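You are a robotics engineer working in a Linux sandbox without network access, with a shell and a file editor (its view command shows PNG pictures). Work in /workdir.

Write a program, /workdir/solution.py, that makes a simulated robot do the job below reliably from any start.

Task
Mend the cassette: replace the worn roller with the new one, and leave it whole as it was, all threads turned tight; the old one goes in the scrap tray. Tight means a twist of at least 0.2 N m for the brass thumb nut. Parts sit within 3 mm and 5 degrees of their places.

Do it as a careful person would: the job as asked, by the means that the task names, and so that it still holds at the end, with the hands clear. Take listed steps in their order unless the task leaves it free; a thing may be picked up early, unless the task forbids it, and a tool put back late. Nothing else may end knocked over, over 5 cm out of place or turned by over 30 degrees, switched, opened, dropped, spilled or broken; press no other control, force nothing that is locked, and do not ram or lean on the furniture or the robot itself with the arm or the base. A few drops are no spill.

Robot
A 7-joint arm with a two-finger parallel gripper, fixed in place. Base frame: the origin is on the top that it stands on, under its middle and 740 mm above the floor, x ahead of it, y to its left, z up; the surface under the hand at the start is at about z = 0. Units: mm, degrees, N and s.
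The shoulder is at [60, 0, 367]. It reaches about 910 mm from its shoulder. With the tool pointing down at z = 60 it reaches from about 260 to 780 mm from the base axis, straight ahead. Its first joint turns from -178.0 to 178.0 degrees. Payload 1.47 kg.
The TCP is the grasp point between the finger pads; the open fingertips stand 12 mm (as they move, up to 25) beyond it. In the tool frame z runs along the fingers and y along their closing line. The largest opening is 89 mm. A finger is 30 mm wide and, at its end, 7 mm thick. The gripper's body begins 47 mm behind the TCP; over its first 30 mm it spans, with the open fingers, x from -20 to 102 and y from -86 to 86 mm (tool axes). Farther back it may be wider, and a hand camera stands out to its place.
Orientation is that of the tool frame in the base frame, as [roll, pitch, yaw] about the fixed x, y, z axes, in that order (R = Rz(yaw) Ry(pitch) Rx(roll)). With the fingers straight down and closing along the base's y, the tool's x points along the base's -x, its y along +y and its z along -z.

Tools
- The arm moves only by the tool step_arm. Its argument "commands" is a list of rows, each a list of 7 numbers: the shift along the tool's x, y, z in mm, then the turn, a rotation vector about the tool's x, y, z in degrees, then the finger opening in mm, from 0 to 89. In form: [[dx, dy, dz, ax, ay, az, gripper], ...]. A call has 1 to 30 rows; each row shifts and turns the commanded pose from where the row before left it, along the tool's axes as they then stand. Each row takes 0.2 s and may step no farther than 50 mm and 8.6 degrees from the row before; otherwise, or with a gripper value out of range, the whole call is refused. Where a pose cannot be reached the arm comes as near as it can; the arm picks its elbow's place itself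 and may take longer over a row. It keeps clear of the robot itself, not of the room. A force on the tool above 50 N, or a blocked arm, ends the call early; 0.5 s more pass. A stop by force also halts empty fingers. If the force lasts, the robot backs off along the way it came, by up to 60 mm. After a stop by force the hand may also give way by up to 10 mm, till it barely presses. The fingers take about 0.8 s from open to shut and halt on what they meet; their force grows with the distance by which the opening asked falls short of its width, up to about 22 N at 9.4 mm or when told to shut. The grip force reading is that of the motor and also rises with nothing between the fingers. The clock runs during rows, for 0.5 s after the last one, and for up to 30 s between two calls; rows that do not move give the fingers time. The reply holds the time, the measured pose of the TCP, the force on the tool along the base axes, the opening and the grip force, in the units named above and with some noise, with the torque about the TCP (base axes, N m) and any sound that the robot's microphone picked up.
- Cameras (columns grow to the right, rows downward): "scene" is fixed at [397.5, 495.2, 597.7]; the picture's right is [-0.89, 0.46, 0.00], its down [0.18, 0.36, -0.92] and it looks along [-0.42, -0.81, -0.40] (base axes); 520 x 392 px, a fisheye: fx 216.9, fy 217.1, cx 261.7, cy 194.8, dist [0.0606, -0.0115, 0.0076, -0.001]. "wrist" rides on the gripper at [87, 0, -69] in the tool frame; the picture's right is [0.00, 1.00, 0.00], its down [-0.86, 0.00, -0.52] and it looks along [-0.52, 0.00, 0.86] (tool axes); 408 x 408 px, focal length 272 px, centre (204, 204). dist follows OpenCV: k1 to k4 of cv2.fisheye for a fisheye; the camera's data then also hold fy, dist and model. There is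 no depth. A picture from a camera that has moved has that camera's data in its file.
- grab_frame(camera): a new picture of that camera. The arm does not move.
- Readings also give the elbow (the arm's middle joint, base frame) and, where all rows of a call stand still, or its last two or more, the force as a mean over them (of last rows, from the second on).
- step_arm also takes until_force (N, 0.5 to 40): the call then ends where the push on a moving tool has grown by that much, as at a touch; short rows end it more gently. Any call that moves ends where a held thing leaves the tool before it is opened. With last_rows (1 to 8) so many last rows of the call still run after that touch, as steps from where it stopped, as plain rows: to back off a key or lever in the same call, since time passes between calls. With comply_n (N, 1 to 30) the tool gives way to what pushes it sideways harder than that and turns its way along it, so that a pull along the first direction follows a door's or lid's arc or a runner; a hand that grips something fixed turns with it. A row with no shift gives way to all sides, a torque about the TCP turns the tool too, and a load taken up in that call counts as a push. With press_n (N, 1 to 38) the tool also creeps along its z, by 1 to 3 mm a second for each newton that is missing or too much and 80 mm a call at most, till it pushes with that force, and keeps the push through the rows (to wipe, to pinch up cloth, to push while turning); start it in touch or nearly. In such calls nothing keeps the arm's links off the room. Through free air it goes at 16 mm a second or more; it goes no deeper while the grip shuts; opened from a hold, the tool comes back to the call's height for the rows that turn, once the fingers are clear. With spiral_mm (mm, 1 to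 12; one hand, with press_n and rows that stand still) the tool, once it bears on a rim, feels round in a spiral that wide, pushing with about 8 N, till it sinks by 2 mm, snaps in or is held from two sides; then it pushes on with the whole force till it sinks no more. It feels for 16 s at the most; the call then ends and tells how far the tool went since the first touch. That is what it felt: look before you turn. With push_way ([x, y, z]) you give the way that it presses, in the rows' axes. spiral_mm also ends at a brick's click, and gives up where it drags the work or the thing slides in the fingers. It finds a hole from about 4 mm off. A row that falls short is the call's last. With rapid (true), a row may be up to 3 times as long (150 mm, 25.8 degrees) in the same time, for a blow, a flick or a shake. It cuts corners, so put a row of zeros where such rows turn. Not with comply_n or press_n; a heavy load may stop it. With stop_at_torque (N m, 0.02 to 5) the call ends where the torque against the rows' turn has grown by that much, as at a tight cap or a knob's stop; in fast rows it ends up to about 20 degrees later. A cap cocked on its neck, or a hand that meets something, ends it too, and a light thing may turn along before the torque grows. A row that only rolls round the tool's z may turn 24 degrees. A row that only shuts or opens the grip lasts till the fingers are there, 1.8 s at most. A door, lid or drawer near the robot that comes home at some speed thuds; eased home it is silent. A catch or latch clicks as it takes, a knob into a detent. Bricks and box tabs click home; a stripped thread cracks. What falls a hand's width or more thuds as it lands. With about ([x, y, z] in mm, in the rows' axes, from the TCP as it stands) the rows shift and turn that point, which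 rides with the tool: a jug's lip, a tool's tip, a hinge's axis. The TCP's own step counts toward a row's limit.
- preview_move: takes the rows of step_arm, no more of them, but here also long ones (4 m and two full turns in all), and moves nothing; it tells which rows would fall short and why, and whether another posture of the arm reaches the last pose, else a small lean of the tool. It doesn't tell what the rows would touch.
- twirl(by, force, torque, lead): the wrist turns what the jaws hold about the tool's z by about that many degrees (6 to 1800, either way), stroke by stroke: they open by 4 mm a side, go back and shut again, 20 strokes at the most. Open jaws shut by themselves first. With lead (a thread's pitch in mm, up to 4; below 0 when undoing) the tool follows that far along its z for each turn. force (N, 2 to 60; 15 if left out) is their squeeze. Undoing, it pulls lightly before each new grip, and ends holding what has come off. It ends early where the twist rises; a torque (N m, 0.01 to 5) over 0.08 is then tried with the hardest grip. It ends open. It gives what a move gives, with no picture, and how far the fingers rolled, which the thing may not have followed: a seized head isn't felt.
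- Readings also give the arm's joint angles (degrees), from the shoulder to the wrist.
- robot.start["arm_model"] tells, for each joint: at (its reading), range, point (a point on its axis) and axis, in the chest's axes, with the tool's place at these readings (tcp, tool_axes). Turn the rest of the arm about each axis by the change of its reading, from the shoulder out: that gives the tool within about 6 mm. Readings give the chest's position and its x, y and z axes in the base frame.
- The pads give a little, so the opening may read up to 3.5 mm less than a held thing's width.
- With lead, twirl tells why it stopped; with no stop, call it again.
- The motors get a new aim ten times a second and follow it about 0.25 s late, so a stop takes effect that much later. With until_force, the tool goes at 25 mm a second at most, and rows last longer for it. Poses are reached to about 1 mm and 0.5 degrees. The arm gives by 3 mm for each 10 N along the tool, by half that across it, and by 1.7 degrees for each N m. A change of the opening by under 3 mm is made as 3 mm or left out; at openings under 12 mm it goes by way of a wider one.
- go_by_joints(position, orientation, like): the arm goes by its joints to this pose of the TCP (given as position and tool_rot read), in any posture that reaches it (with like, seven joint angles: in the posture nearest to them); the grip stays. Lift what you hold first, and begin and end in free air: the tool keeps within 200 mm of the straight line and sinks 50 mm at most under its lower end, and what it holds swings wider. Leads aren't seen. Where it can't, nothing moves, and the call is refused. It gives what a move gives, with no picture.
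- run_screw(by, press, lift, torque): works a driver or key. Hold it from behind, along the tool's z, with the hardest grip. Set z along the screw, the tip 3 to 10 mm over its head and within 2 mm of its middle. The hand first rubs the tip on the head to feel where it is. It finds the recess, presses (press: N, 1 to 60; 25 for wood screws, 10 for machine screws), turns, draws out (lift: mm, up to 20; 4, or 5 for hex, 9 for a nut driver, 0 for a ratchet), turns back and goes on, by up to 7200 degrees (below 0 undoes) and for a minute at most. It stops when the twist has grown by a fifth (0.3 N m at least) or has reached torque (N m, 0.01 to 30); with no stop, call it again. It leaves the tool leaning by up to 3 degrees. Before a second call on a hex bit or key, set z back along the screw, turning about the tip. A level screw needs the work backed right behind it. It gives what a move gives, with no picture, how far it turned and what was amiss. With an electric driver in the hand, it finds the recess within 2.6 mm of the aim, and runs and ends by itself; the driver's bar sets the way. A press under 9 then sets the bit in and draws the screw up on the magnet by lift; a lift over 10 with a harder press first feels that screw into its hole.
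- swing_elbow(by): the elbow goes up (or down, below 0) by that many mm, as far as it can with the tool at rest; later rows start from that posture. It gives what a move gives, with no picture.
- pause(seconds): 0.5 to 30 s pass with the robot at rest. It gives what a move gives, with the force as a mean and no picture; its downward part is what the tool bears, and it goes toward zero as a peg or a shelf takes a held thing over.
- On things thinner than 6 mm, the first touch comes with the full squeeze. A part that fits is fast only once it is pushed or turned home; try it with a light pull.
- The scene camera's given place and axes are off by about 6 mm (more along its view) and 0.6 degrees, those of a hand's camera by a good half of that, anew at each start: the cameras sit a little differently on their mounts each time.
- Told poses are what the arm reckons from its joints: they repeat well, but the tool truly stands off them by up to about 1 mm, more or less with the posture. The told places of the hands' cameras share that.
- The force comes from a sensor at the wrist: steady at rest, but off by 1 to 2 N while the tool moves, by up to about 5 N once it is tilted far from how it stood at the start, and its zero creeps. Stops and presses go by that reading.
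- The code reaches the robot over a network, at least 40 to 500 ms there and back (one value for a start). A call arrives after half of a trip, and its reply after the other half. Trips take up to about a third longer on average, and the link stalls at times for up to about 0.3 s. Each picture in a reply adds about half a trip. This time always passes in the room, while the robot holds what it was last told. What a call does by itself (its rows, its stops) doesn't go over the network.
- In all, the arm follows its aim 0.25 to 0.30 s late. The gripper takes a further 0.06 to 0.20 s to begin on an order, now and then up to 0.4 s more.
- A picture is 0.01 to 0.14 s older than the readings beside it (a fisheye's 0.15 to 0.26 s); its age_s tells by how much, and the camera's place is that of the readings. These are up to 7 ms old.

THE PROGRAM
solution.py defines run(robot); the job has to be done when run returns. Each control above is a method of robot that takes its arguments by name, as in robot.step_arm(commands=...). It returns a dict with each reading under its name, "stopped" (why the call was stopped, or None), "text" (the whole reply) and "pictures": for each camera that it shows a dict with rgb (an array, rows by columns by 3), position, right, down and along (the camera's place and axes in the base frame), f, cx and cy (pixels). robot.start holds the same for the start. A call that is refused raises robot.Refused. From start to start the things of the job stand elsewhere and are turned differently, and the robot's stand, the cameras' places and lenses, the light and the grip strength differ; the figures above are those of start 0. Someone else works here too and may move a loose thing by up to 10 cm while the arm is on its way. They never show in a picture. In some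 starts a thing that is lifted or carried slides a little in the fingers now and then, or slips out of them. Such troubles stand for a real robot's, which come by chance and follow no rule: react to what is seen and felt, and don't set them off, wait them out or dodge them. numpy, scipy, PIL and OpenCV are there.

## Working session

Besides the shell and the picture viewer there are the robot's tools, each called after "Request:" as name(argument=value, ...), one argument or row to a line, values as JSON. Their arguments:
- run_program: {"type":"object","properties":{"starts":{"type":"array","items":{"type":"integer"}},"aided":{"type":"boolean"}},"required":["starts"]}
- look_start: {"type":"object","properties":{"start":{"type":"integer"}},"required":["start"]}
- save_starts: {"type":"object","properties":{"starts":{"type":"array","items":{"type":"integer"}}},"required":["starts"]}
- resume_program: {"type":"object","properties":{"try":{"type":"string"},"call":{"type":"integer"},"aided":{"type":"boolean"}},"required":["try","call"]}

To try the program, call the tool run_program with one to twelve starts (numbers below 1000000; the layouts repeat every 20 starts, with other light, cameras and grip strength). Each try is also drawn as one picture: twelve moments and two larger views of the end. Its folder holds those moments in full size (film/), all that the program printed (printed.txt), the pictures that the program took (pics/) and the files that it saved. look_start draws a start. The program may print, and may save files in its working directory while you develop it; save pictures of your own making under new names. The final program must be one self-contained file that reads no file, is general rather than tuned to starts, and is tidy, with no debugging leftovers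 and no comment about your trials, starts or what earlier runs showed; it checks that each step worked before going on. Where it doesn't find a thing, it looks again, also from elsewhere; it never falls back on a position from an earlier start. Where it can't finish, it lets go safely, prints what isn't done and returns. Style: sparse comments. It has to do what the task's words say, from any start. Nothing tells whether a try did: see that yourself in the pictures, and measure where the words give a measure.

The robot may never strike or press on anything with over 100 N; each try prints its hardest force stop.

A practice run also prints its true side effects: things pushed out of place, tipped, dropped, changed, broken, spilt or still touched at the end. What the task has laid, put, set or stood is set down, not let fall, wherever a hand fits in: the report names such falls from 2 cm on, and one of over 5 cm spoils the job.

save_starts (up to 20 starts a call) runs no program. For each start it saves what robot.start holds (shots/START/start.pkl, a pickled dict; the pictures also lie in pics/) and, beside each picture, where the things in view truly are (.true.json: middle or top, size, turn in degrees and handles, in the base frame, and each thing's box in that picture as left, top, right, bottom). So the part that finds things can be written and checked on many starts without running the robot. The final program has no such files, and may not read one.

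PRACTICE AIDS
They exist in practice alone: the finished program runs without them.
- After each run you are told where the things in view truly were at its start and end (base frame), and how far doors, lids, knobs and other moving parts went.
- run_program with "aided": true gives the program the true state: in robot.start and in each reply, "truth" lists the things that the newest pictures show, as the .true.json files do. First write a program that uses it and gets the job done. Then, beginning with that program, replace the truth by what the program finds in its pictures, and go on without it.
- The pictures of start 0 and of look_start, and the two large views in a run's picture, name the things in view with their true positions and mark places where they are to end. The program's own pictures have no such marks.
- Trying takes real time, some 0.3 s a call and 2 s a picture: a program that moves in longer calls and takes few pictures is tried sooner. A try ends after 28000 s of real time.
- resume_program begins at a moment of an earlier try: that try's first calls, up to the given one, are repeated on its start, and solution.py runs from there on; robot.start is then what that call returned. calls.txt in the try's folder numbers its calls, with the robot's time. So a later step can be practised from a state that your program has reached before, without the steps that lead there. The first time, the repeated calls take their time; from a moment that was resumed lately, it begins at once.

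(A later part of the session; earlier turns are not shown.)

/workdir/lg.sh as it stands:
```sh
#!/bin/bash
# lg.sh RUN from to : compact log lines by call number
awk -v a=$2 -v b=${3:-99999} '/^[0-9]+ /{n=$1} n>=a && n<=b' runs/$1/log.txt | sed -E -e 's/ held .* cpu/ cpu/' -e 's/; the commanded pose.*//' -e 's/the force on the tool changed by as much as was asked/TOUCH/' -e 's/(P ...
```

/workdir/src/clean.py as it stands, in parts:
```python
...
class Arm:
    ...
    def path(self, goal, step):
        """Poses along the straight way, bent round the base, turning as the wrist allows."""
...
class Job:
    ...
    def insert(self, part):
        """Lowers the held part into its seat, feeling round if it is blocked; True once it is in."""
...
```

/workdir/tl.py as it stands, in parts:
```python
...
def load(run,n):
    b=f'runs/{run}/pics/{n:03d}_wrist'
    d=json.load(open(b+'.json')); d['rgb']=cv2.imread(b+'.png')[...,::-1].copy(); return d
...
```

```bash
cd /workdir && ./lg.sh 031_start233 101 130 | cut -c1-260; cat src/z_dev.py | head -130
```

```text
101 PIC measure_held<park
  ## measure_held (thumb nut) -> True cpu 0.1
  ## room_to_lean (thumb nut) -> <[617.9  48.8   0.2] y-25.0> cpu 0.8
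102 t187 go<travel<turn_over<park 10 [619.1, 48.7, 109.8] [-179.7, -0.2, -24.8] F [0.1, 0.3, -0.5] M 0.0 w 26.8 28.4 j [-2, 35, 7, 106, -6, 38, 34] 
103 PIC measure_held<lower<turn_over<park
  ## measure_held (thumb nut) -> True cpu 0.0
104 t190 feel<lower<turn_over<park 14 [619.7, 48.5, 42.3] [-179.7, -0.2, -25.0] F [-0.2, 0.1, -0.8] M 0.0 w 26.8 28.1 j [-1, 44, 6, 104, -9, 31, 35] 
105 t194 feel<lower<turn_over<park 19 [619.4, 48.3, 28.4] [-179.7, -0.2, -25.0] F [-0.3, 0.1, 0.4] M 0.01 w 26.8 27.9 j [-1, 46, 6, 104, -9, 29, 36] stopped in row 13: TOUCH
106 t195 grip<let_go<lower<turn_over<park 1 [619.4, 48.3, 28.4] [-179.7, -0.2, -25.0] F [-0.15, 0.07, 0.04] M 0.01 w 38.0 0.0 j [-1, 46, 6, 104, -9, 29, 36] 
107 t196 go<rise<let_go<lower<turn_over<park 3 [619.3, 48.3, 122.7] [179.9, -0.3, -25.0] F [-0.3, 0.2, 0.0] M -0.01 w 38.0 0.2 j [-2, 33, 8, 106, -7, 39, 34] 
  ## lower (thumb nut) -> True cpu 0.1
108 t201 feel<turn_over<park 18 [631.6, 42.3, 34.5] [-180.0, 0.1, -24.9] F [-0.2, 0.0, 0.0] M 0.0 w 38.0 0.1 j [-1, 47, 6, 100, -8, 32, 34] 
109 t203 turn_over<park 8 [605.9, 54.8, 36.9] [-179.8, -57.8, -25.0] F [-2.0, -0.6, 0.1] M 0.15 w 38.0 0.1 j [74, 83, -51, 129, 14, -28, 78] 
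110 t204 feel<turn_over<park 15 [605.9, 54.3, 34.6] [-179.9, -57.7, -24.9] F [-1.3, -1.2, 1.2] M 0.18 w 38.0 0.0 j [74, 83, -51, 129, 14, -28, 78] stopped in row 3: TOUCH
111 t205 go<turn_over<park 1 [606.0, 54.6, 36.1] [180.0, -57.9, -25.0] F [-1.2, -0.6, 0.8] M 0.12 w 38.0 0.1 j [74, 83, -51, 129, 14, -28, 78] 
112 t207 grip<turn_over<park 1 [605.9, 54.7, 36.5] [180.0, -57.9, -25.0] F [-1.31, -0.36, 0.76] M 0.1 w 0.0 22.5 j [74, 83, -51, 129, 14, -28, 78] 
113 t208 grip<let_go<turn_over<park 1 [605.9, 54.7, 36.5] [180.0, -57.9, -25.0] F [-1.06, -0.45, 0.48] M 0.09 w 38.0 0.1 j [74, 83, -51, 129, 14, -28, 78] 
114 t210 go<rise<let_go<turn_over<park 3 [605.1, 54.5, 122.1] [-180.0, -57.8, -24.9] F [-1.0, -0.4, 0.3] M 0.09 w 38.0 0.1 j [77, 68, -58, 138, 9, -26, 71] 
  ## turn_over (thumb nut) -> True cpu 0.8
  ## attempt (thumb nut) -> False cpu 1.9
115 t212 grip<look_from<find 1 [605.6, 54.2, 122.2] [-180.0, -57.9, -25.0] F [-1.08, -0.48, 0.4] M 0.09 w 88.7 0.0 j [77, 68, -58, 137, 9, -27, 71] 
116 t213 go<travel<look_from<find 1 [605.7, 54.2, 160.7] [-179.9, -57.8, -25.1] F [-1.0, -0.4, 0.3] M 0.09 w 88.7 0.1 j [79, 62, -62, 140, 7, -24, 67] 
117 t215 raise_elbow<untwist<travel<look_from<find 0 [605.8, 54.7, 160.3] [-179.9, -57.9, -25.0] F [-1.0, -0.5, 0.4] M 0.09 w 88.7 0.1 j [50, 44, -24, 131, 55, -40, 4] 
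118 t217 go<untwist<travel<look_from<find 8 [605.7, 55.1, 420.2] [179.9, 0.1, -25.0] F [-0.1, 0.3, -0.1] M 0.0 w 88.7 0.0 j [60, 34, -78, 81, 33, 90, 9] 
119 t220 untwist<travel<look_from<find 0 [605.8, 54.5, 420.8] [179.9, 0.0, -25.3] F [-0.5, -0.1, -0.4] M 0.0 w 88.7 0.0 j [6, 14, 0, 83, 0, 82, 31] 
120 t222 go<travel<look_from<find 7 [617.6, 49.0, 159.2] [-179.9, 0.2, 0.1] F [0.2, -0.4, -0.3] M 0.0 w 88.7 0.1 j [3, 29, 1, 106, -1, 44, 5] 
121 PIC look_from<find
  ## spot (thumb nut) -> <[626.3  47.1   6.2] y0.0> cpu 0.0
122 t224 grip<close_on 1 [617.6, 49.5, 159.4] [-179.8, 0.1, 0.2] F [-0.1, 0.02, -0.03] M 0.0 w 39.2 0.0 j [3, 29, 1, 106, -1, 44, 5] 
123 t225 go<travel<close_on 1 [626.2, 48.1, 159.4] [-179.8, 0.2, 0.1] F [0.1, 0.0, 0.1] M 0.0 w 39.2 0.1 j [3, 30, 1, 103, -1, 45, 5] 
124 t226 go<travel<close_on 1 [626.5, 48.0, 122.8] [179.9, 0.1, 0.2] F [0.0, 0.3, -0.2] M 0.0 w 39.2 0.1 j [3, 34, 1, 104, -1, 41, 5] 
125 t230 feel<close_on 17 [627.1, 46.9, 39.3] [179.8, 0.1, 0.2] F [-0.1, 0.1, 0.0] M 0.0 w 39.2 0.1 j [3, 45, 1, 102, -1, 32, 5] 
126 t232 feel<close_on 6 [626.5, 47.1, 27.0] [179.8, 0.1, 0.2] F [-0.1, 0.2, 0.0] M 0.0 w 39.2 0.0 j [3, 47, 1, 101, -1, 31, 5] 
127 t233 grip<close_on 1 [626.6, 47.1, 27.2] [179.8, 0.1, 0.2] F [-0.05, 0.13, 0.21] M 0.0 w 27.2 27.7 j [3, 47, 1, 101, -1, 31, 6] 
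  ## close_on (thumb nut) -> True cpu 0.0
128 t235 go<rise<lift 4 [626.7, 47.6, 108.6] [179.8, 0.2, 0.2] F [-0.2, -0.1, -0.8] M 0.0 w 27.2 27.9 j [3, 36, 1, 104, -1, 39, 5] 
  ## lift (thumb nut) -> True cpu 0.0
  ## free_place (thumb nut) -> <[410.1 203.7   6.2] y0.0> cpu 0.0
129 PIC measure_held<park
  ## measure_held (thumb nut) -> True cpu 0.0
  ## room_to_lean (thumb nut) -> <[617.9  48.8   0.2] y-25.0> cpu 0.7
130 t237 go<travel<turn_over<park 4 [620.3, 47.7, 108.8] [-179.9, 0.1, -25.0] F [-0.1, 0.0, -0.5] M -0.01 w 27.2 28.2 j [8, 35, -3, 106, 3, 38, 27] 


# ---- dev hooks ----
import pickle as _pickle, time as _time, traceback as _tb, sys as _sys
np.set_printoptions(precision=2, suppress=True, linewidth=250)
_LOG = []
_INJECT = {}
_SEED = 0
_UPTURN = False
_TIMES = 1
_RANGE = (3, 110)
_STEPS = 99
def _log(*a):
    with open('log.txt', 'a') as f: print(*a, file=f)
class _Spy:
    def __init__(s, robot):
        s._r = robot; s.start = robot.start; s.Refused = robot.Refused; s.calls = [('start', {}, robot.start)]; s.truth = None; s.truths = []
        s.job = None; s.budget = None; s.count = {}; s.rng = np.random.default_rng(int(robot.start['pictures']['wrist']['rgb'].sum()) + _SEED)
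    def inject(s, name, kw):
        arm = s.job.arm if s.job else None
        if not _INJECT or arm is None or name != 'step_arm': return None
        if arm.load is None:
            s.budget = None; return None
        if s.budget is None:
            key = (arm.load, s.job.phase); n = s.count.get(key, 0)
            p = _INJECT.get(arm.load.name, _INJECT.get(arm.load.name.split()[-1], 0)) if n < _TIMES else 0
            s.count[key] = n + 1
            s.budget = (s.rng.uniform(15, 130) if s.job.phase == 'off' or s.rng.random() < 0.3 * (_RANGE[0] < 5) else -s.rng.uniform(*_RANGE)) if s.rng.random() < p else 1e9
        rows = kw['commands']; frame = arm.aim.copy()
        for k, row in enumerate(rows):
            before = frame; frame = frame @ pose(row[:3], row[3:6]); length = np.linalg.norm(row[:3])
            if s.budget >= 0:
                hit = s.budget < length; part = s.budget / max(length, 1e-9); s.budget -= length
            else:
                d0, d1 = (np.linalg.norm((f @ held_pose(*s.job.held))[:3, 3] - arm.load.seat[:3, 3]) - 12 for f in (before, frame))
                hit = d1 < -s.budget; part = np.clip((d0 + s.budget) / max(d0 - d1, 1e-9), 0, 1)
            if hit:
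                s.budget = 1e9; w = min(arm.load_width + 8, 89)
                k2 = max(k - 1, 0)
                new = rows[:k2] + [r[:6] + [w] for r in rows[k2:k + 2]] + [[0] * 6 + [w]] * 2
                s._r.step_arm(commands=new[:30], **({'until_force': kw['until_force']} if 'until_force' in kw else {}))
                r = dict(s._r.step_arm(commands=[[0, 0, -12, 0, 0, 0, w], [0] * 6 + [w]]))
                r['width'] = 0.0; r['stopped'] = 'INJECTED drop'; kw.pop('until_force', None)
                _log('INJECT', arm.load.name, s.job.phase, 'at', s.job.local(before @ held_pose(*s.job.held)).round() * (1, s.job.free_side, 1))
                arm.doubt = 1; s.force_told = True
                return r
    def __getattr__(s, name):
        def call(**kw):
            fr = _sys._getframe(1); names = []
            while fr and len(names) < 7:
                if fr.f_code.co_name not in ('run', 'line', '_w', '_arun2', '_sight2', '_park2', '_put_on2', 'take_from_seat', 'look_over', '<lambda>', 'steps', 'bring', 'attempt', '<genexpr>', '<listcomp>', 'take_off', 'put_on', '<module>') and fr.f_globals is globals(): names.append(fr.f_code.co_name)
                fr = fr.f_back
            r = s.inject(name, kw) or getattr(s._r, name)(**kw)
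            keep = dict(r)
            if 'pictures' in r and r['pictures']:
                keep['pictures'] = {k: {**v, 'rgb': cv2.imencode('.png', v['rgb'])[1]} for k, v in r['pictures'].items()}
            s.calls.append((name, kw, keep))
            n = len(s.calls) - 1; where = '<'.join(names)
            if name == 'grab_frame':
                s.truth = r.get('truth'); s.truths = (s.truths + [s.truth or []])[-4:]
                _log(n, 'PIC', where, [(t['name'][:6], t['centre'], t['yaw'], t['tilt']) for t in (s.truth or []) if 'centre' in t and t['name'].startswith(('brass', 'keeper', 'worn', 'roller')) and t['name'] != 'roller stand' and not (t['name'] == 'roller' and t['centre'][2] == 44)] if 'around' not in where else '')
            elif 'position' in r:
                _log(n, 't%.0f' % r['time'], where, len(kw.get('commands', [])), r['position'], r['tool_rot'], 'F', r.get('mean force', r['wrist_force']), 'M', r['moment'][2], 'w', r['width'], r['grip_force'], 'j', [int(j) for j in r['joint angles']], (r['stopped'] or '')[:110], *[l for l in r['text'].split('\n') if 'sound' in l.lower() or 'heard' in l.lower()])
            else:
                _log(n, name, where, r['text'][:400])
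            return r
        return call
def _fmt(x):
    if isinstance(x, np.ndarray) and x.shape == (4, 4): return '<%s y%.1f X%s Z%s>' % (x[:3, 3].round(1), yaw_of(x), x[:3, 0], x[:3, 2]) if x[2, 2] < 0.999 and x[2, 2] > -0.999 else '<%s y%.1f>' % (x[:3, 3].round(1), yaw_of(x))
    if isinstance(x, Part): return x.name
    if isinstance(x, (tuple, list)): return '(' + ','.join(_fmt(y) for y in x[:4]) + ')'
    if isinstance(x, float): return '%.2f' % x
    return type(x).__name__ if isinstance(x, (View, Kind)) or callable(x) else str(x)
def _wrap(cls, name):
    f = getattr(cls, name)
    def _w(self, *a, **k):
        t = _time.process_time()
        try: r = f(self, *a, **k)
        except Exception as e:
            _log('  ##', name, _fmt(a[:1]), 'RAISED', repr(e)); raise
        _log('  ##', name, _fmt(a[:1]), '->', _fmt(r), 'held', _fmt(getattr(self, 'held', None)), 'cpu %.1f' % (_time.process_time() - t))
        return r
    setattr(cls, name, _w)
for _n in 'touch_nut spot sight search close_on lift measure_held lower insert unscrew screw_on tighten attempt tray_is_filled free_place inspect drag turn_over room_to_lean'.split():
    if hasattr(Job, _n): _wrap(Job, _n)
_init = Job.__init__
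def _init2(self, robot):
    _init(self, robot); robot.job = self; self.phase = 'off'
Job.__init__ = _init2
_put_on = Job.put_on
def _put_on2(self, *a):
    self.phase = 'on'; return _put_on(self, *a)
Job.put_on = _put_on2
_park = Job.park
def _park2(self, part):
    if _UPTURN and part is self.nuts[0] and not getattr(self, 'flipped', False):
        self.flipped = True; self.measure_held(part); self.turn_over(part); self.find(part); return True
    return _park(self, part)
Job.park = _park2
_arun = Arm.run
def _arun2(self, *a, **k):
    try: return _arun(self, *a, **k)
    except Dropped:
        if self.reading['stopped'] == 'INJECTED drop': self.aim = self.pose
        raise
Arm.run = _arun2
_sight = Job.sight
def _sight2(self, part, views, near):
    r = _sight(self, part, views, near)
    T = [t for t in (self.robot.truth or []) if 'centre' in t and t['name'].split()[-1] == part.name.split()[-1] and (t['name'] == 'worn roller') == (part.kind is WORN)]
    T = [t for t in T if self.may_be(part, pose(t['centre'])) and not (t['name'] == 'roller' and abs(t['centre'][2] - 44) < 1 and abs(self.local(pose(t['centre']))[0] - self.slot) > 20)]
    _log('SIGHT', len(self.robot.calls) - 1, part.name, 'truth', [((self.local(pose(t['centre'])) * (1, self.free_side, 1)).round().tolist(), round(wrap(t['yaw'] - yaw_of(self.cassette))), t['tilt']) for t in T], 'err', None if r is None else min([(r[:3, 3] - t['centre']).round(1).tolist() for t in T] or [[]], key=np.linalg.norm))
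    _SIGHTS.append(dict(n=len(self.robot.calls) - 1, name=part.name, near=near, truth=T, mount=self.camera.mount, cassette=self.cassette, slot=self.slot, others=[(o.name, o.frame) for o in self.others(part)], room=self.ground.room.astype(np.float16)))
    return r
_SIGHTS = []
_steps = Job.steps
Job.steps = lambda self: _steps(self)[:_STEPS] + [('rest', lambda: self.twists.update({1: 0, 2: 0}))] * (_STEPS < 8)
Job.sight = _sight2
_run = run
def run(robot):
    spy = _Spy(robot)
    try:
        _run(spy)
    except Exception:
        _log(_tb.format_exc()); print(_tb.format_exc()[-600:])
    finally:
        _pickle.dump(spy.calls, open('calls.pkl', 'wb')); _pickle.dump(_SIGHTS, open('sights.pkl', 'wb'))
```

```bash
cd /workdir && ./lg.sh 031_start233 130 290 | grep -E "turn_over|spot" | grep -v "measure_held\|lower" | cut -c1-220 | awk 'NR<75'
```

```text
130 t237 go<travel<turn_over<park 4 [620.3, 47.7, 108.8] [-179.9, 0.1, -25.0] F [-0.1, 0.0, -0.5] M -0.01 w 27.2 28.2 j [8, 35, -3, 106, 3, 38, 27] 
136 t251 feel<turn_over<park 18 [631.5, 42.6, 33.9] [-179.9, 0.0, -24.9] F [-0.1, 0.2, 0.1] M 0.0 w 38.3 0.1 j [7, 46, -2, 101, 4, 32, 26] 
137 t254 turn_over<park 8 [606.1, 54.3, 34.4] [-179.5, -57.8, -25.2] F [-1.3, -1.0, 1.9] M 0.16 w 38.3 0.1 j [67, 77, -42, 127, 31, -32, 56] 
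138 t256 feel<turn_over<park 14 [605.7, 54.4, 33.1] [-179.4, -57.5, -25.1] F [-1.0, -0.4, 0.3] M 0.08 w 38.3 0.0 j [67, 77, -42, 127, 31, -32, 56] stopped in row 3: TOUCH
139 t257 go<turn_over<park 1 [605.9, 54.3, 35.6] [-179.6, -58.0, -25.4] F [-1.1, -0.5, 0.5] M 0.1 w 38.3 0.1 j [68, 77, -42, 127, 32, -31, 56] 
140 t259 grip<turn_over<park 1 [605.9, 54.5, 35.6] [-179.6, -58.0, -25.4] F [-1.06, -0.66, 0.56] M 0.12 w 14.8 27.4 j [68, 77, -42, 127, 32, -31, 56] 
141 t260 grip<let_go<turn_over<park 1 [605.9, 54.4, 35.6] [-179.6, -58.0, -25.4] F [-1.1, -0.42, 0.46] M 0.1 w 38.0 0.0 j [68, 77, -42, 127, 32, -31, 56] 
142 t261 go<rise<let_go<turn_over<park 3 [605.0, 54.6, 122.5] [-179.6, -57.9, -25.4] F [-1.0, -0.3, 0.4] M 0.07 w 38.0 0.1 j [72, 62, -49, 136, 28, -29, 49] 
  ## turn_over (thumb nut) -> True cpu 0.7
  ## spot (thumb nut) -> <[620.7  48.7   6.2] y0.0> cpu 0.0
157 t288 go<travel<turn_over<park 4 [603.7, 143.7, 107.3] [179.9, 0.1, -14.9] F [0.1, 0.0, -0.2] M 0.0 w 27.5 27.8 j [15, 35, 0, 105, 0, 38, 29] 
163 t302 feel<turn_over<park 18 [615.4, 141.1, 33.7] [-180.0, 0.0, -14.8] F [0.0, 0.1, 0.2] M 0.0 w 38.3 0.0 j [14, 46, 0, 101, 0, 32, 28] 
164 t304 turn_over<park 8 [590.4, 151.5, 50.7] [180.0, -54.8, -14.6] F [-3.4, 1.0, 27.3] M -0.02 w 38.3 0.1 j [77, 72, -45, 129, 22, -29, 59] 
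165 t306 feel<turn_over<park 30 [591.0, 151.9, 51.4] [-179.7, -54.3, -14.9] F [-1.0, -0.2, 0.9] M 0.03 w 38.3 0.0 j [77, 71, -45, 129, 22, -29, 59] stopped in row 3: TOUCH
166 t306 go<turn_over<park 1 [590.5, 152.3, 51.4] [-179.6, -54.7, -14.9] F [-1.1, -0.1, 0.7] M 0.04 w 38.3 0.0 j [77, 72, -45, 129, 22, -29, 59] 
167 t308 grip<turn_over<park 1 [590.1, 152.2, 51.5] [-179.6, -54.7, -15.0] F [-1.1, -0.16, 0.65] M 0.04 w 0.0 23.0 j [77, 72, -45, 129, 22, -29, 59] 
168 t309 grip<let_go<turn_over<park 1 [590.1, 152.2, 51.4] [-179.6, -54.7, -15.0] F [-1.1, -0.14, 0.64] M 0.02 w 38.9 0.1 j [77, 72, -45, 129, 22, -29, 59] 
169 t310 go<rise<let_go<turn_over<park 2 [589.6, 151.1, 122.0] [-179.6, -54.6, -15.0] F [-0.8, -0.1, 0.6] M 0.02 w 38.9 0.1 j [81, 60, -51, 136, 19, -26, 53] 
  ## turn_over (thumb nut) -> True cpu 0.8
  ## spot (thumb nut) -> <[604.  145.2   6.2] y0.0> cpu 0.0
184 t336 go<travel<turn_over<park 7 [474.9, 71.6, 107.6] [-180.0, -0.1, -50.2] F [-0.2, 0.3, -0.2] M 0.0 w 26.8 28.4 j [40, 18, -28, 138, 20, 26, 45] 
190 t350 feel<turn_over<park 18 [484.2, 61.6, 33.8] [-179.9, -0.2, -50.0] F [-0.1, 0.0, 0.3] M 0.0 w 38.0 0.0 j [31, 32, -18, 133, 33, 17, 33] 
191 t352 turn_over<park 8 [466.0, 83.1, 35.2] [-179.7, -58.1, -50.6] F [-0.6, -1.1, 0.6] M 0.13 w 38.0 0.1 j [109, 84, -51, 137, 38, 14, 87] 
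192 t354 feel<turn_over<park 15 [465.2, 83.9, 33.8] [-179.2, -57.8, -50.9] F [-0.9, -1.0, 0.7] M 0.15 w 38.0 0.1 j [109, 83, -50, 137, 38, 14, 87] stopped in row 5: TOUCH
193 t355 go<turn_over<park 1 [465.4, 83.7, 35.1] [179.8, -58.0, -50.0] F [-1.0, -0.9, 0.7] M 0.14 w 38.0 0.0 j [109, 83, -51, 137, 38, 14, 87] 
194 t356 grip<turn_over<park 1 [465.1, 83.6, 36.4] [179.9, -58.0, -50.1] F [-0.74, -0.52, 1.74] M 0.16 w 14.8 28.3 j [109, 83, -51, 137, 38, 14, 87] 
195 t357 grip<let_go<turn_over<park 1 [465.0, 83.7, 35.1] [179.9, -58.0, -50.1] F [-0.98, -0.97, 2.07] M 0.13 w 37.6 0.1 j [109, 84, -50, 137, 38, 14, 87] 
196 t359 go<rise<let_go<turn_over<park 3 [464.9, 83.4, 123.0] [179.9, -57.9, -50.1] F [-0.9, -0.9, 0.6] M 0.13 w 37.6 0.1 j [115, 74, -62, 145, 32, 18, 81] 
  ## turn_over (thumb nut) -> True cpu 0.9
  ## spot (thumb nut) -> <[480.3  76.6   6.2] y0.0> cpu 0.0
212 t388 go<travel<turn_over<park 9 [474.7, 71.6, 107.8] [-180.0, -0.2, -49.9] F [0.0, 0.3, -0.3] M -0.01 w 27.2 27.4 j [22, 16, -11, 139, 7, 24, 54] 
218 t402 feel<turn_over<park 18 [483.1, 61.9, 34.3] [-180.0, -0.2, -50.0] F [0.0, 0.2, 0.4] M -0.01 w 38.3 0.1 j [17, 30, -6, 135, 13, 14, 48] 
219 t404 turn_over<park 8 [465.5, 83.3, 35.2] [-179.6, -58.3, -50.4] F [-0.9, -1.0, 0.4] M 0.14 w 38.3 0.1 j [106, 79, -51, 139, 21, 11, 100] 
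220 t406 feel<turn_over<park 15 [465.6, 83.6, 34.2] [-179.4, -58.2, -50.6] F [-1.1, -1.1, 1.5] M 0.17 w 38.3 0.1 j [105, 79, -51, 138, 21, 11, 100] stopped in row 4: TOUCH
221 t407 go<turn_over<park 1 [464.9, 82.9, 35.0] [-179.6, -58.2, -50.4] F [-0.6, -1.0, 0.8] M 0.12 w 38.3 0.0 j [106, 79, -51, 139, 21, 11, 100] 
222 t408 grip<turn_over<park 1 [465.2, 83.1, 35.4] [-179.6, -58.2, -50.4] F [-0.83, -0.72, 1.22] M 0.13 w 0.0 19.7 j [106, 79, -51, 139, 21, 11, 100] 
223 t410 grip<let_go<turn_over<park 1 [465.2, 83.2, 35.4] [-179.6, -58.2, -50.4] F [-0.75, -0.86, 0.91] M 0.12 w 38.0 0.0 j [106, 79, -51, 139, 21, 11, 100] 
224 t411 go<rise<let_go<turn_over<park 3 [465.1, 83.3, 122.6] [-179.6, -58.1, -50.4] F [-0.7, -0.8, 0.9] M 0.11 w 38.0 0.0 j [113, 69, -63, 146, 18, 15, 92] 
  ## turn_over (thumb nut) -> True cpu 0.8
  ## spot (thumb nut) -> <[479.9  66.3   6.2] y0.0> cpu 0.0
  ## spot (thumb nut) -> None cpu 0.0
  ## spot (thumb nut) -> <[450.7 123.5   6.2] y0.0> cpu 0.0
262 t474 go<travel<turn_over<park 22 [62.3, 489.1, 108.8] [-179.9, 0.3, 0.1] F [0.1, 0.3, 0.0] M 0.0 w 26.8 27.6 j [73, 26, 16, 124, -12, 31, 98] 
268 t487 feel<turn_over<park 18 [74.4, 490.5, 33.9] [-180.0, 0.0, 0.2] F [0.0, 0.4, 0.1] M 0.0 w 38.0 0.0 j [76, 37, 10, 121, -17, 22, 100] 
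269 t491 turn_over<park 8 [46.3, 490.8, 34.6] [180.0, -57.7, 0.1] F [-0.9, 0.5, 0.5] M -0.08 w 38.0 0.1 j [104, 55, 8, 98, -62, 75, 156] 
270 t494 feel<turn_over<park 14 [46.0, 490.9, 25.7] [180.0, -57.7, 0.1] F [-0.6, 0.3, 1.1] M -0.06 w 38.0 0.1 j [105, 56, 8, 97, -62, 75, 156] stopped in row 13: TOUCH
271 t495 go<turn_over<park 1 [46.8, 490.4, 27.6] [180.0, -57.7, 0.1] F [-0.7, 0.3, 0.7] M -0.06 w 38.0 0.0 j [105, 56, 8, 97, -62, 75, 156] 
272 t496 grip<turn_over<park 1 [47.0, 490.4, 27.6] [180.0, -57.7, 0.1] F [-0.68, 0.4, 0.67] M -0.06 w 26.8 28.0 j [105, 56, 8, 97, -62, 75, 156] 
273 t497 go<turn_over<park 1 [46.6, 489.7, 51.0] [180.0, -57.8, 0.2] F [-0.8, 0.2, 0.0] M -0.05 w 26.8 27.5 j [104, 52, 8, 99, -61, 75, 155] 
274 t500 go<turn_over<park 12 [84.4, 490.7, 45.6] [180.0, 25.9, 0.4] F [1.1, 0.3, -1.0] M 0.01 w 26.8 28.2 j [32, 53, 45, 116, -21, 33, 86] 
275 t505 feel<turn_over<park 25 [83.8, 490.2, 29.3] [-180.0, 26.0, 0.0] F [0.9, 0.1, 0.0] M 0.01 w 26.8 28.1 j [33, 56, 44, 115, -23, 31, 87] stopped in row 19: TOUCH
276 t506 grip<turn_over<park 1 [83.7, 490.2, 29.3] [-179.9, 26.0, 0.0] F [0.91, 0.3, -0.26] M 0.02 w 34.0 0.0 j [33, 56, 44, 115, -23, 31, 87] 
277 t507 go<turn_over<park 1 [83.6, 490.2, 34.9] [-179.9, 26.0, 0.0] F [0.9, 0.2, -0.4] M 0.01 w 34.0 0.1 j [32, 55, 45, 116, -23, 32, 87] 
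278 t509 feel<turn_over<park 4 [74.7, 490.7, 34.8] [-179.9, 0.2, 0.2] F [0.1, 0.3, 0.5] M -0.01 w 34.0 0.0 j [60, 40, 25, 119, -37, 27, 114] 
279 t511 turn_over<park 8 [46.3, 490.2, 35.7] [-179.7, -58.0, 0.0] F [-0.9, 1.0, 0.9] M -0.13 w 34.0 0.1 j [104, 55, 8, 98, -62, 75, 156] 
280 t514 feel<turn_over<park 15 [46.4, 489.9, 25.8] [-179.7, -58.1, 0.0] F [-0.9, 0.0, 1.3] M -0.07 w 34.0 0.4 j [105, 56, 8, 97, -62, 75, 156] stopped in row 13: TOUCH
281 t516 go<turn_over<park 1 [46.7, 490.1, 27.2] [-179.6, -58.0, 0.0] F [-0.8, 0.3, 0.5] M -0.06 w 34.0 0.0 j [105, 56, 8, 97, -62, 75, 156] 
282 t517 grip<turn_over<park 1 [46.5, 490.1, 27.9] [-179.7, -58.0, 0.0] F [-0.76, 0.27, 0.64] M -0.06 w 26.8 27.8 j [105, 56, 8, 97, -62, 75, 156] 
283 t518 go<turn_over<park 1 [47.3, 489.2, 50.6] [-179.9, -58.1, 0.1] F [-0.7, 0.2, 0.2] M -0.06 w 26.8 27.6 j [104, 52, 9, 99, -62, 76, 155] 
284 t521 go<turn_over<park 12 [83.7, 490.7, 46.9] [180.0, 26.3, 0.2] F [1.1, 0.2, -0.9] M 0.01 w 26.8 27.7 j [32, 53, 46, 116, -21, 33, 86] 
285 t526 feel<turn_over<park 26 [83.7, 491.0, 28.9] [179.9, 26.1, 0.1] F [0.9, 0.1, 0.0] M 0.01 w 26.8 27.7 j [33, 56, 44, 115, -23, 32, 86] stopped in row 21: TOUCH
286 t527 grip<turn_over<park 1 [83.2, 490.3, 28.7] [179.9, 26.1, 0.1] F [0.89, 0.19, -0.24] M 0.01 w 34.0 0.1 j [33, 56, 44, 115, -23, 32, 86] 
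287 t528 go<turn_over<park 1 [82.9, 490.1, 34.8] [179.9, 26.1, 0.1] F [0.9, 0.2, -0.5] M 0.0 w 34.0 0.0 j [32, 55, 45, 116, -22, 32, 86] 
288 t529 grip<let_go<turn_over<park 1 [82.9, 490.2, 34.8] [179.9, 26.1, 0.1] F [0.98, 0.2, -0.52] M 0.0 w 38.0 0.2 j [32, 55, 45, 116, -22, 32, 86] 
289 t530 go<rise<let_go<turn_over<park 3 [83.5, 489.9, 122.2] [179.9, 26.0, 0.1] F [0.8, 0.1, -0.4] M -0.01 w 38.0 0.1 j [25, 44, 54, 119, -15, 40, 86] 
  ## turn_over (thumb nut) -> True cpu 1.0
```

```bash
cd /workdir && ls runs 2>/dev/null | tail -5; ls -d *031* tries/*031* 2>/dev/null; cat lg.sh; sed -n 1,140p src/b_parts.py
```

```text
031_start232
031_start233
031_start235
031_start236
031_start237
#!/bin/bash
# lg.sh RUN from to : compact log lines by call number
awk -v a=$2 -v b=${3:-99999} '/^[0-9]+ /{n=$1} n>=a && n<=b' runs/$1/log.txt | sed -E -e 's/ held .* cpu/ cpu/' -e 's/; the commanded pose.*//' -e 's/the force on the tool changed by as much as was asked/TOUCH/' -e 's/(PIC [a-z_<]*) .*/\1/' -e 's/<pick_up//; s/picture<//; s/pictures_around<//' | grep -vE '^[0-9]+ (PIC|t[0-9]+ roll_to<)look_around|^[0-9]+ PIC look_around' | cut -c1-${W:-190}


@dataclass(frozen=True, eq=False)
class Kind:
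    """A sort of part. Its frame lies at its middle, with z up and y along the fingers' closing line."""
    body: np.ndarray      # points that span its shape
    outlines: list        # edges that show when it lies flat: (points, shade, sign)
    colour: str           # the colour class it is sought by
    shows: tuple          # a colour class and the least share of it in its outline
    shape: object         # its template from above
    half: tuple
    rest: float           # height of its middle when it lies flat
    face: float           # height of the template over its middle
    yaws: tuple = (0,)
    axis: int = 0         # the axis that tells how it lies
    hold: float = 0.0     # height of the TCP over its middle in a grip
    width: float = 0.0
    engage: float = 0.0   # depth to which it enters its seat
    play: tuple = ()      # shift along and across the fingers and pitch that still let it be seated
    marks: tuple = ()     # further edges that show in the hand


DISC = np.vstack([ring(13.9, (0, 0, z), count=48) for z in (-5.6, 5.6)])
NUT = Kind(DISC, [(DISC[48:], 'warm', 1), (ring(3.2, (0, 0, 6)), 'light', -1)], 'brass', ('brass', 0.5),
           disc_shape(12, 9, 8), (14, 14), rest=6, face=6, axis=2, hold=21.3, width=27.2, engage=6, play=(9, 6, 6))
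UPTURNED = [(ring(13.9, (0, 0, 2), count=48), 'warm', 1), NUT.outlines[1], (ring(8.1, (0, 0, 6), count=36), 'light', 1)]
PLANK = grid(np.linspace(-165, 165, 23), (-9, 9), (-4, 4))
BAR = Kind(PLANK, [(PLANK, 'warm', 1), (ring(3.6, (0, 0, 4)), 'light', -1)], 'yellow', ('yellow', 0.6),
           box_shape(165, 9, 8, 10), (165, 9), rest=4, face=4, yaws=tuple(range(0, 180, 3)), hold=23, width=18,
           engage=20, play=(12, 6, 12))
TREAD = np.vstack([ring(radius, (x, 0, 0), 0, 48) for x, radius in ((-18, 25), (-16, 27), (16, 27), (18, 25))])
ROLLER = Kind(TREAD, [(TREAD, 'grey', 1)], 'black', ('black', 0.45), disc_shape(19, 26, 12), (34, 27),
              rest=ROLLER_RADIUS, face=0, hold=15, width=53.6, engage=10, play=(9, 9, 12),
              marks=((ring(16.2, (18.3, 0, 0), 0, 48), 'light', 1),))
WORN = replace(ROLLER, colour='plain', shows=('red', 0.04))
BAND, BAND_SHIFT = ring(27.3, 0, 0, 120), 8.0
BOX = np.vstack([ring(8, corner) for corner in grid((-57, 57), (-57, 57), (-20, 20))])
TRAY = Kind(BOX, [(BOX, 'red', 1)], 'red', ('red', 0.4), box_shape(60, 60, 20, 15), (65, 65),
            rest=20, face=20, yaws=tuple(range(0, 90, 6)))
TRAY_FLOOR = 4.0
CHANNEL = grid((-172, 172), (-24, 24), WALL_TOP)


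@dataclass(eq=False)
class Part:
    name: str
    kind: Kind
    frame: np.ndarray = None
    seat: np.ndarray = None

    @property
    def body(self):
        return apply(self.frame, self.kind.body)


def coloured_like(kind, views, frame):
    name, least = kind.shows
    inside = [view.silhouette(apply(frame, 0.9 * kind.body)) for view in views]
    hits, seen = (sum((view.mask[key] * area).sum() for view, area in zip(views, inside)) for key in (name, 'seen'))
    return hits > least * seen


def locate(kind, views, near, radius, allowed):
    """The pose of the part of this kind that lies flat on the table nearest to a pose on it, or None."""
    span = kind.half[0] + 45
    plan = Plan(flat(*near[:2, 3], near[2, 3] + kind.rest + kind.face), radius + span, 2.5 if radius < 200 else 4.0)
    share = plan.share(views, kind.colour)[0]
    found = []
    for score, guess in plan.peaks(share, kind.shape, span, kind.yaws, count=8, spacing=min(kind.half) + 15):
        if score < 0.35 or apart(guess, near) > radius or not allowed(guess):
            continue
        if kind is BAR:
            guess = centre_bar(views, guess)
        leeway = (8, 8, 0.05, 0, 0, 0 if kind is NUT else 12)
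        fits = [fit_outlines(views, kind.outlines, guess @ flat(0, 0, -kind.face, turn), leeway, (8, 6, 4, 2.5, 2))
                for turn in (range(0, 180, 30) if kind.body is TREAD else (0,))]
        frame, met = max(fits, key=lambda fit: fit[1].sum())
        if met.min() > 0.35 and met.mean() > (0.62 if len(views) == 1 else 0.53) and allowed(frame) and coloured_like(kind, views, frame):
            found.append(frame)
    return min(found, key=lambda frame: apart(frame, near), default=None)


def centre_bar(views, guess):
    """Shifts the pose of a bar's top along it to where its three holes and its ends match best."""
    xs = np.arange(-330.0, 331.0)
    yellow, seen = np.zeros((2, len(xs)))
    for view in views:
        pixels = view.project(apply(guess, grid(xs, np.arange(-5, 5.1), (0,))).reshape(len(xs), -1, 3))
        visible = sample(view.mask['seen'], pixels).min(axis=1) > 0.99
        warm = sample(view.shade['warm'], pixels).clip(0, None).mean(axis=1)
        yellow += visible * warm / np.maximum(cv2.medianBlur(warm.clip(0, 255).astype(np.uint8), 21)[:, 0], 40)
        seen += visible
    yellow /= np.maximum(seen, 1)

    def mismatch(shift):
        model = 1.0 * (np.abs(xs - shift) < 165)
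        for x in (-PIN_X, 0, PIN_X):
            model[np.abs(xs - shift - x) < 3] = 0.6
        return ((yellow - model) ** 2)[seen > 0].sum()

    return guess @ flat(min(np.arange(-150.0, 151.0), key=mismatch), 0, 0)


def lumps(views, colour, near, radius, solids):
    """The clusters of space over the table that show the colour in most views, as point sets."""
    plans = [Plan(flat(*near[:2, 3], near[2, 3] + z), radius, 4.0) for z in range(2, 100, 4)]
    shares, counts = np.swapaxes([plan.share([view.without(solids, plan.frame[2, 3] + 8) for view in views], colour)
                                  for plan in plans], 0, 1)
    labels, count = ndimage.label((shares > 0.6) & (shares * counts > 1.6))
    points = np.array([plan.points for plan in plans])
    sizes = np.bincount(labels.ravel())[1:]
    return [points[labels == k + 1] for k in np.argsort(-sizes)[:12] if sizes[k] >= 15]


def ways_to_lie(kind, lump):
    """Poses from which a part is fitted to a lump."""
    middle = lump.mean(axis=0)
    if kind is BAR:
        along = np.linalg.svd(lump - middle, full_matrices=False)[2][0]
        frame = flat(*middle, np.degrees(np.arctan2(along[1], along[0]))) @ pose(
            turn=(0, -np.degrees(np.arcsin(along[2])), 0))
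        low, high = np.percentile((lump - middle) @ along, (0.5, 99.5))
        shifts = [(low + high) / 2] if high - low > 305 else [low + 165, high - 165] if high - low > 120 else []
        return [frame @ pose((shift, 0, z), (roll, 0, 0))
                for shift in shifts for z in (0, -12) for roll in (0, 45, 90, 135)]
    slants = [(0, 0)] + [(40, yaw) for yaw in range(0, 360, 45)] + [(90, yaw) for yaw in range(0, 180, 30)]
    upright = pose(turn=(0, 0 if kind is NUT else -90, 0))
    return [flat(*middle, yaw) @ pose(turn=(0, slant, 0)) @ upright for slant, yaw in slants]


def locate_anyhow(kind, views, near, radius, known, solids, allowed):
    """The pose of a part that may lie in any way, from views all round it, or None.
    The known parts and the solids may hide some of it."""
    whole = [(kind.body, *kind.outlines[0][1:])]
    free = (8, 8, 8) + {NUT: (20, 20, 0), BAR: (20, 4, 3)}.get(kind, (0, 20, 20))

    def fit(outlines, start, leeway):
        frame, met = fit_outlines(views, outlines, start, leeway, (10, 7, 4, 2.5, 2))
        lowest = apply(frame, kind.body)[:, 2].min() - near[2, 3]
        if met.min() < 0.25 or not -5 < lowest < 80 or not allowed(frame):
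```

```bash
cd /workdir && sed -n 140,290p src/b_parts.py
```

```text
        if met.min() < 0.25 or not -5 < lowest < 80 or not allowed(frame):
            return 0.0, frame
        clear = [view.without(known + solids, frame[2, 3] + 10) for view in views]
        in_clear = fit_outlines(clear, outlines, frame, np.zeros(6), (2,))[1]
        return coloured_like(kind, clear, frame) * (met.mean() + 2 * in_clear.mean()) / 3, frame

    fits = []
    for lump in lumps([view.without(known) for view in views], kind.colour, near, radius, solids):
        middle = pose(lump.mean(axis=0))
        if allowed(middle):
            fits += [fit(outlines, start, free) for start in ways_to_lie(kind, lump)
                     for outlines in [whole] + [[(TREAD, 'light', -1)]] * (kind is ROLLER)]
            if kind is NUT:
                fits += [fit(face, middle, (8, 8, 8, 0, 0, 0)) for face in (NUT.outlines, UPTURNED[:2])]
    score, best = max(fits, key=lambda found: found[0], default=(0.0, None))
    if score < 0.55:
        return None
    if kind is NUT:
        level_score, level = max((fit(face, flat(*best[:3, 3]), (3, 3, 5, 0, 0, 0))
                                  for face in (NUT.outlines, UPTURNED[:2])), key=lambda found: found[0])
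    else:
        level_score, level = fit(whole, flat(*best[:2, 3], near[2, 3] + kind.rest, yaw_of(best)), (3, 3, 0.05, 0, 0, 5))
    return level if level_score > score - 0.2 else best


def fit_band(views, reds, start):
    """Fits the worn roller's band to the red pixels; gives how well the two match and its pose."""
    def moved(by):
        return start @ pose(by[:3], (0, *by[3:]))

    def arc(view, frame):
        """The band's pixels, with a third number that grows where it faces away."""
        points = apply(frame, BAND)
        sight = points - view.pose[:3, 3]
        away = ((points - frame[:3, 3]) * sight).sum(axis=1) / np.linalg.norm(sight, axis=1)
        return np.column_stack([view.project(points), np.maximum(away, 0)])

    def misses(by):
        return np.concatenate([cdist(red, arc(view, moved(by))).min(axis=1) for view, red in zip(views, reds)])

    fit = least_squares(misses, np.zeros(5), loss='soft_l1', f_scale=4, max_nfev=25)
    arcs = [arc(view, moved(fit.x))[None] for view in views]
    hits, seen = (sum((sample(view.mask[key], points) * (points[..., 2] == 0)).sum()
                      for view, points in zip(views, arcs)) for key in ('red', 'seen'))
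    return hits / max(seen, 80) * (fit.fun < 7).mean(), moved(fit.x)


def locate_worn(views, near, radius, tray, allowed):
    """The pose of the worn roller however it lies, or None. Its outline is ragged, so its band is sought."""
    views = [view.without([tray]) for view in views]
    for view in views:
        view.mask['by red'] = cv2.dilate(view.mask['red'], np.ones((21, 21)))
    fits = []
    for lump in lumps(views, 'by red', near, radius, []):
        box = lump.mean(axis=0) + grid((-38, 38), (-38, 38), (-38, 38))
        reds = [np.argwhere(np.atleast_3d(view.mask['red'] * view.silhouette(box)))[:, (1, 0, 2)] for view in views]
        reds = [red[::len(red) // 60 + 1] for red in reds]
        if sum(map(len, reds)) > 60:
            fits += [fit_band(views, reds, start) for start in ways_to_lie(WORN, lump - (0, 0, 12))]
    score, band = max((fit for fit in fits if allowed(fit[1])), key=lambda fit: fit[0], default=(0.0, None))
    if score < 0.45:
        return None
    outlines = [(TREAD, 'grey', 1), (TREAD, 'light', 1)]
    return max((band @ pose((shift, 0, 0)) for shift in (-BAND_SHIFT, BAND_SHIFT)),
               key=lambda frame: fit_outlines(views, outlines, frame, np.zeros(6), (2.5,))[1].sum())


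def worn_slot(views, cassette):
    """The place along the cassette of the roller that is not plain black, or None."""
    shares = []
    for x in SLOTS:
        plan = Plan(cassette @ flat(x, 0, AXLE_Z + ROLLER_RADIUS - 1), 14, 2.0)
        shares.append(plan.share(views, 'red')[0].mean() + 0.3 * (1 - plan.share(views, 'black')[0].mean()))
    first, second = np.sort(shares)[::-1][:2]
    return SLOTS[int(np.argmax(shares))] if first > second + 0.08 else None


def cassette_solids(cassette, slots):
    """The walls and the rollers at these slots, as point sets."""
    walls = [grid((-172, 172), (y - 9.5, y + 9.5), range(2, int(WALL_TOP) + 1, 4)) for y in (-BAR_Y, BAR_Y)]
    rollers = [apply(flat(slot, 0, AXLE_Z, 90), TREAD) for slot in slots]
    return [apply(cassette, points) for points in walls + rollers]


def cassette_height(points, slots):
    """The height of the cassette without bars and nuts, under points given in its frame."""
    x, y = points[..., 0], np.abs(points[..., 1])
    heights = [PLATE_TOP * ((np.abs(x) < 192) & (y < 57)),
               WALL_TOP * ((np.abs(x) < 172) & (np.abs(y - BAR_Y) < 10.5)),
               BAR_TOP * (np.hypot(np.abs(x) - PIN_X, y - BAR_Y) < 4),
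               NUT_TOP * (np.hypot(x, y - BAR_Y) < 5)]
    for slot in slots:
        squared = ROLLER_RADIUS ** 2 - (x - slot) ** 2
        heights.append((AXLE_Z + np.sqrt(np.abs(squared))) * ((squared > 0) & (y < 20)))
    return np.max(heights, axis=0)


class Ground:
    """A map round the cassette: where the mat is bare, and how far off the big things stand."""

    def __init__(self, views, cassette):
        self.plan = plan = Plan(cassette, 650, 5.0)
        stand = (np.abs(plan.points[..., :2]) < STAND[-1, :2]).all(axis=2)
        mat = ndimage.median_filter(plan.share(views, 'mat')[0] > 0.1, 5) & ~stand
        self.from_cassette = np.maximum(np.abs(plan.x) - CASSETTE_HALF[0], np.abs(plan.y) - CASSETTE_HALF[1])
        self.bare = mat & (self.from_cassette > 25)
        other = ~mat & (self.from_cassette > 10) & (plan.share(views, 'red')[0] < 0.3)
        big = cv2.morphologyEx(other.astype(np.uint8), cv2.MORPH_OPEN,
                               cv2.getStructuringElement(cv2.MORPH_ELLIPSE, (19, 19))) | stand
        self.room = (cv2.distanceTransform(1 - big, cv2.DIST_L2, 5)
                     - cv2.distanceTransform(big, cv2.DIST_L2, 5)) * plan.cell
        self.reach = self.distance_to(pose(SHOULDER))

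    def distance_to(self, frame):
        return np.linalg.norm(self.plan.points[..., :2] - frame[:2, 3], axis=2)

    def at(self, layer, points):
        cells = (apply(inverse(self.plan.frame), points)[:, :2] - self.plan.axis[0]) / self.plan.cell
        return sample(layer.astype(np.float32), np.clip(cells, 0, len(layer) - 1)[None])[0]

    def cheapest(self, cost):
        at = np.unravel_index(cost.argmin(), cost.shape)
        return self.plan.frame @ flat(self.plan.x[at], self.plan.y[at], 0)

    def post_near(self, place):
        """The nearest place in reach over which the hand has room to turn right round."""
        cramped = np.maximum(135 - self.room, 0) + np.maximum(np.abs(self.reach - 495) - 225, 0)
        return self.cheapest(self.distance_to(place) + 5 * cramped)

    def place_for(self, kind, near, others, margins=(28, 18)):
        """The pose of a part lying parallel to the cassette on bare mat, clear of the other parts."""
        plan, reach, bare = self.plan, self.reach, self.bare.astype(np.uint8)
        for other in others:
            cells = (apply(inverse(plan.frame), other.body)[:, :2] - plan.axis[0]) / plan.cell
            cv2.fillConvexPoly(bare, cv2.convexHull(cells.round().astype(np.int32)), 0)
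        cost = self.distance_to(near) + 4 * (
            np.maximum(150 - self.room, 0) + np.maximum(reach - 650, 0) + np.maximum(340 - reach, 0))
        for margin in margins:
            size = [2 * int((half + margin) / plan.cell) + 1 for half in kind.half[::-1]]
            fits = (cv2.erode(bare, np.ones(size), borderValue=0) > 0) & (reach > 240) & (reach < 700)
            if fits.any():
                return self.cheapest(np.where(fits, cost, np.inf)) @ flat(0, 0, kind.rest)
        raise Failed('there is no bare place to put a part down')
```

```bash
cd /workdir && ls runs/031_start233 runs/031_start233/film | head -40; grep -n "cassette\|roller stand\|scrap\|leaflet" runs/031_start233/*.txt | head -5 | cut -c1-600; python3 - <<'E'
import pickle,sys
sys.path.insert(0,'src')
import numpy as np
S=pickle.load(open('runs/031_start233/sights.pkl','rb'))
print(S[0]['cassette'].round(2), S[0]['others'][-3:])
E
```

```text
runs/031_start233:
calls.pkl
calls.txt
film
film.png
log.txt
pics
printed.txt
sights.pkl
solution.py

runs/031_start233/film:
00_0s.png
01_53s.png
02_100s.png
03_153s.png
04_244s.png
05_380s.png
06_588s.png
07_774s.png
08_957s.png
09_1120s.png
10_1377s.png
11_1652s.png
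runs/031_start233/log.txt:578:451 t853 grip<look_from<find<tray_is_filled<scrap 1 [410.7, 69.6, 122.4] [-179.8, -0.2, 0.0] F [0.19, 0.27, 0.95] M -0.01 w 88.7 0.1 j [48, 5, -35, 152, 9, 22, 4] 
runs/031_start233/log.txt:579:452 t855 go<travel<look_from<find<tray_is_filled<scrap 5 [411.3, 68.6, 320.3] [-179.8, -0.2, 0.0] F [0.4, 0.5, 1.1] M -0.01 w 88.7 0.1 j [45, -25, -31, 139, -14, 63, 23] 
runs/031_start233/log.txt:580:453 t856 raise_elbow<untwist<travel<look_from<find<tray_is_filled<scrap 0 [411.3, 68.9, 320.2] [-179.8, -0.1, 0.0] F [0.2, 0.1, 0.9] M -0.02 w 88.7 0.2 j [31, -22, -18, 139, -7, 62, 17] 
runs/031_start233/log.txt:581:454 t859 go<travel<look_from<find<tray_is_filled<scrap 10 [108.0, 309.0, 321.1] [-179.9, -0.2, 0.0] F [0.3, 0.2, 0.9] M -0.01 w 88.7 0.0 j [53, -34, 24, 146, 14, 66, 68] 
runs/031_start233/log.txt:582:455 t860 go<travel<look_from<find<tray_is_filled<scrap 3 [109.6, 308.3, 219.6] [-179.9, 0.1, -0.1] F [0.4, 0.0, 1.0] M -0.01 w 88.7 0.1 j [52, -24, 29, 156, 16, 45, 68] 
[[ 1.0000e+00 -0.0000e+00  0.0000e+00  4.1008e+02]
 [ 0.0000e+00  1.0000e+00  0.0000e+00  3.2871e+02]
 [ 0.0000e+00  0.0000e+00  1.0000e+00  2.0000e-01]
 [ 0.0000e+00  0.0000e+00  0.0000e+00  1.0000e+00]] [('worn roller', array([[-1.11946970e-04, -9.99999994e-01,  0.00000000e+00,
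         4.70077532e+02],
       [ 9.99999994e-01, -1.11946970e-04,  0.00000000e+00,
         3.28713283e+02],
       [ 0.00000000e+00,  0.00000000e+00,  1.00000000e+00,
         4.42010972e+01],
       [ 0.00000000e+00,  0.00000000e+00,  0.00000000e+00,
         1.00000000e+00]])), ('new roller', array([[ -0.56400654,  -0.82577032,   0.        , 508.3790799 ],
       [  0.82577032,  -0.56400654,   0.        , 145.88007016],
       [  0.        ,   0.        ,   1.        ,  27.19901967],
       [  0.        ,   0.        ,   0.        ,   1.        ]])), ('tray', array([[ 9.99999149e-01,  1.30460629e-03,  0.00000000e+00,
         1.09118506e+02],
       [-1.30460629e-03,  9.99999149e-01,  0.00000000e+00,
         3.08956354e+02],
       [ 0.00000000e+00,  0.00000000e+00,  1.00000000e+00,
         2.01978588e+01],
       [ 0.00000000e+00,  0.00000000e+00,  0.00000000e+00,
         1.00000000e+00]]))]
```

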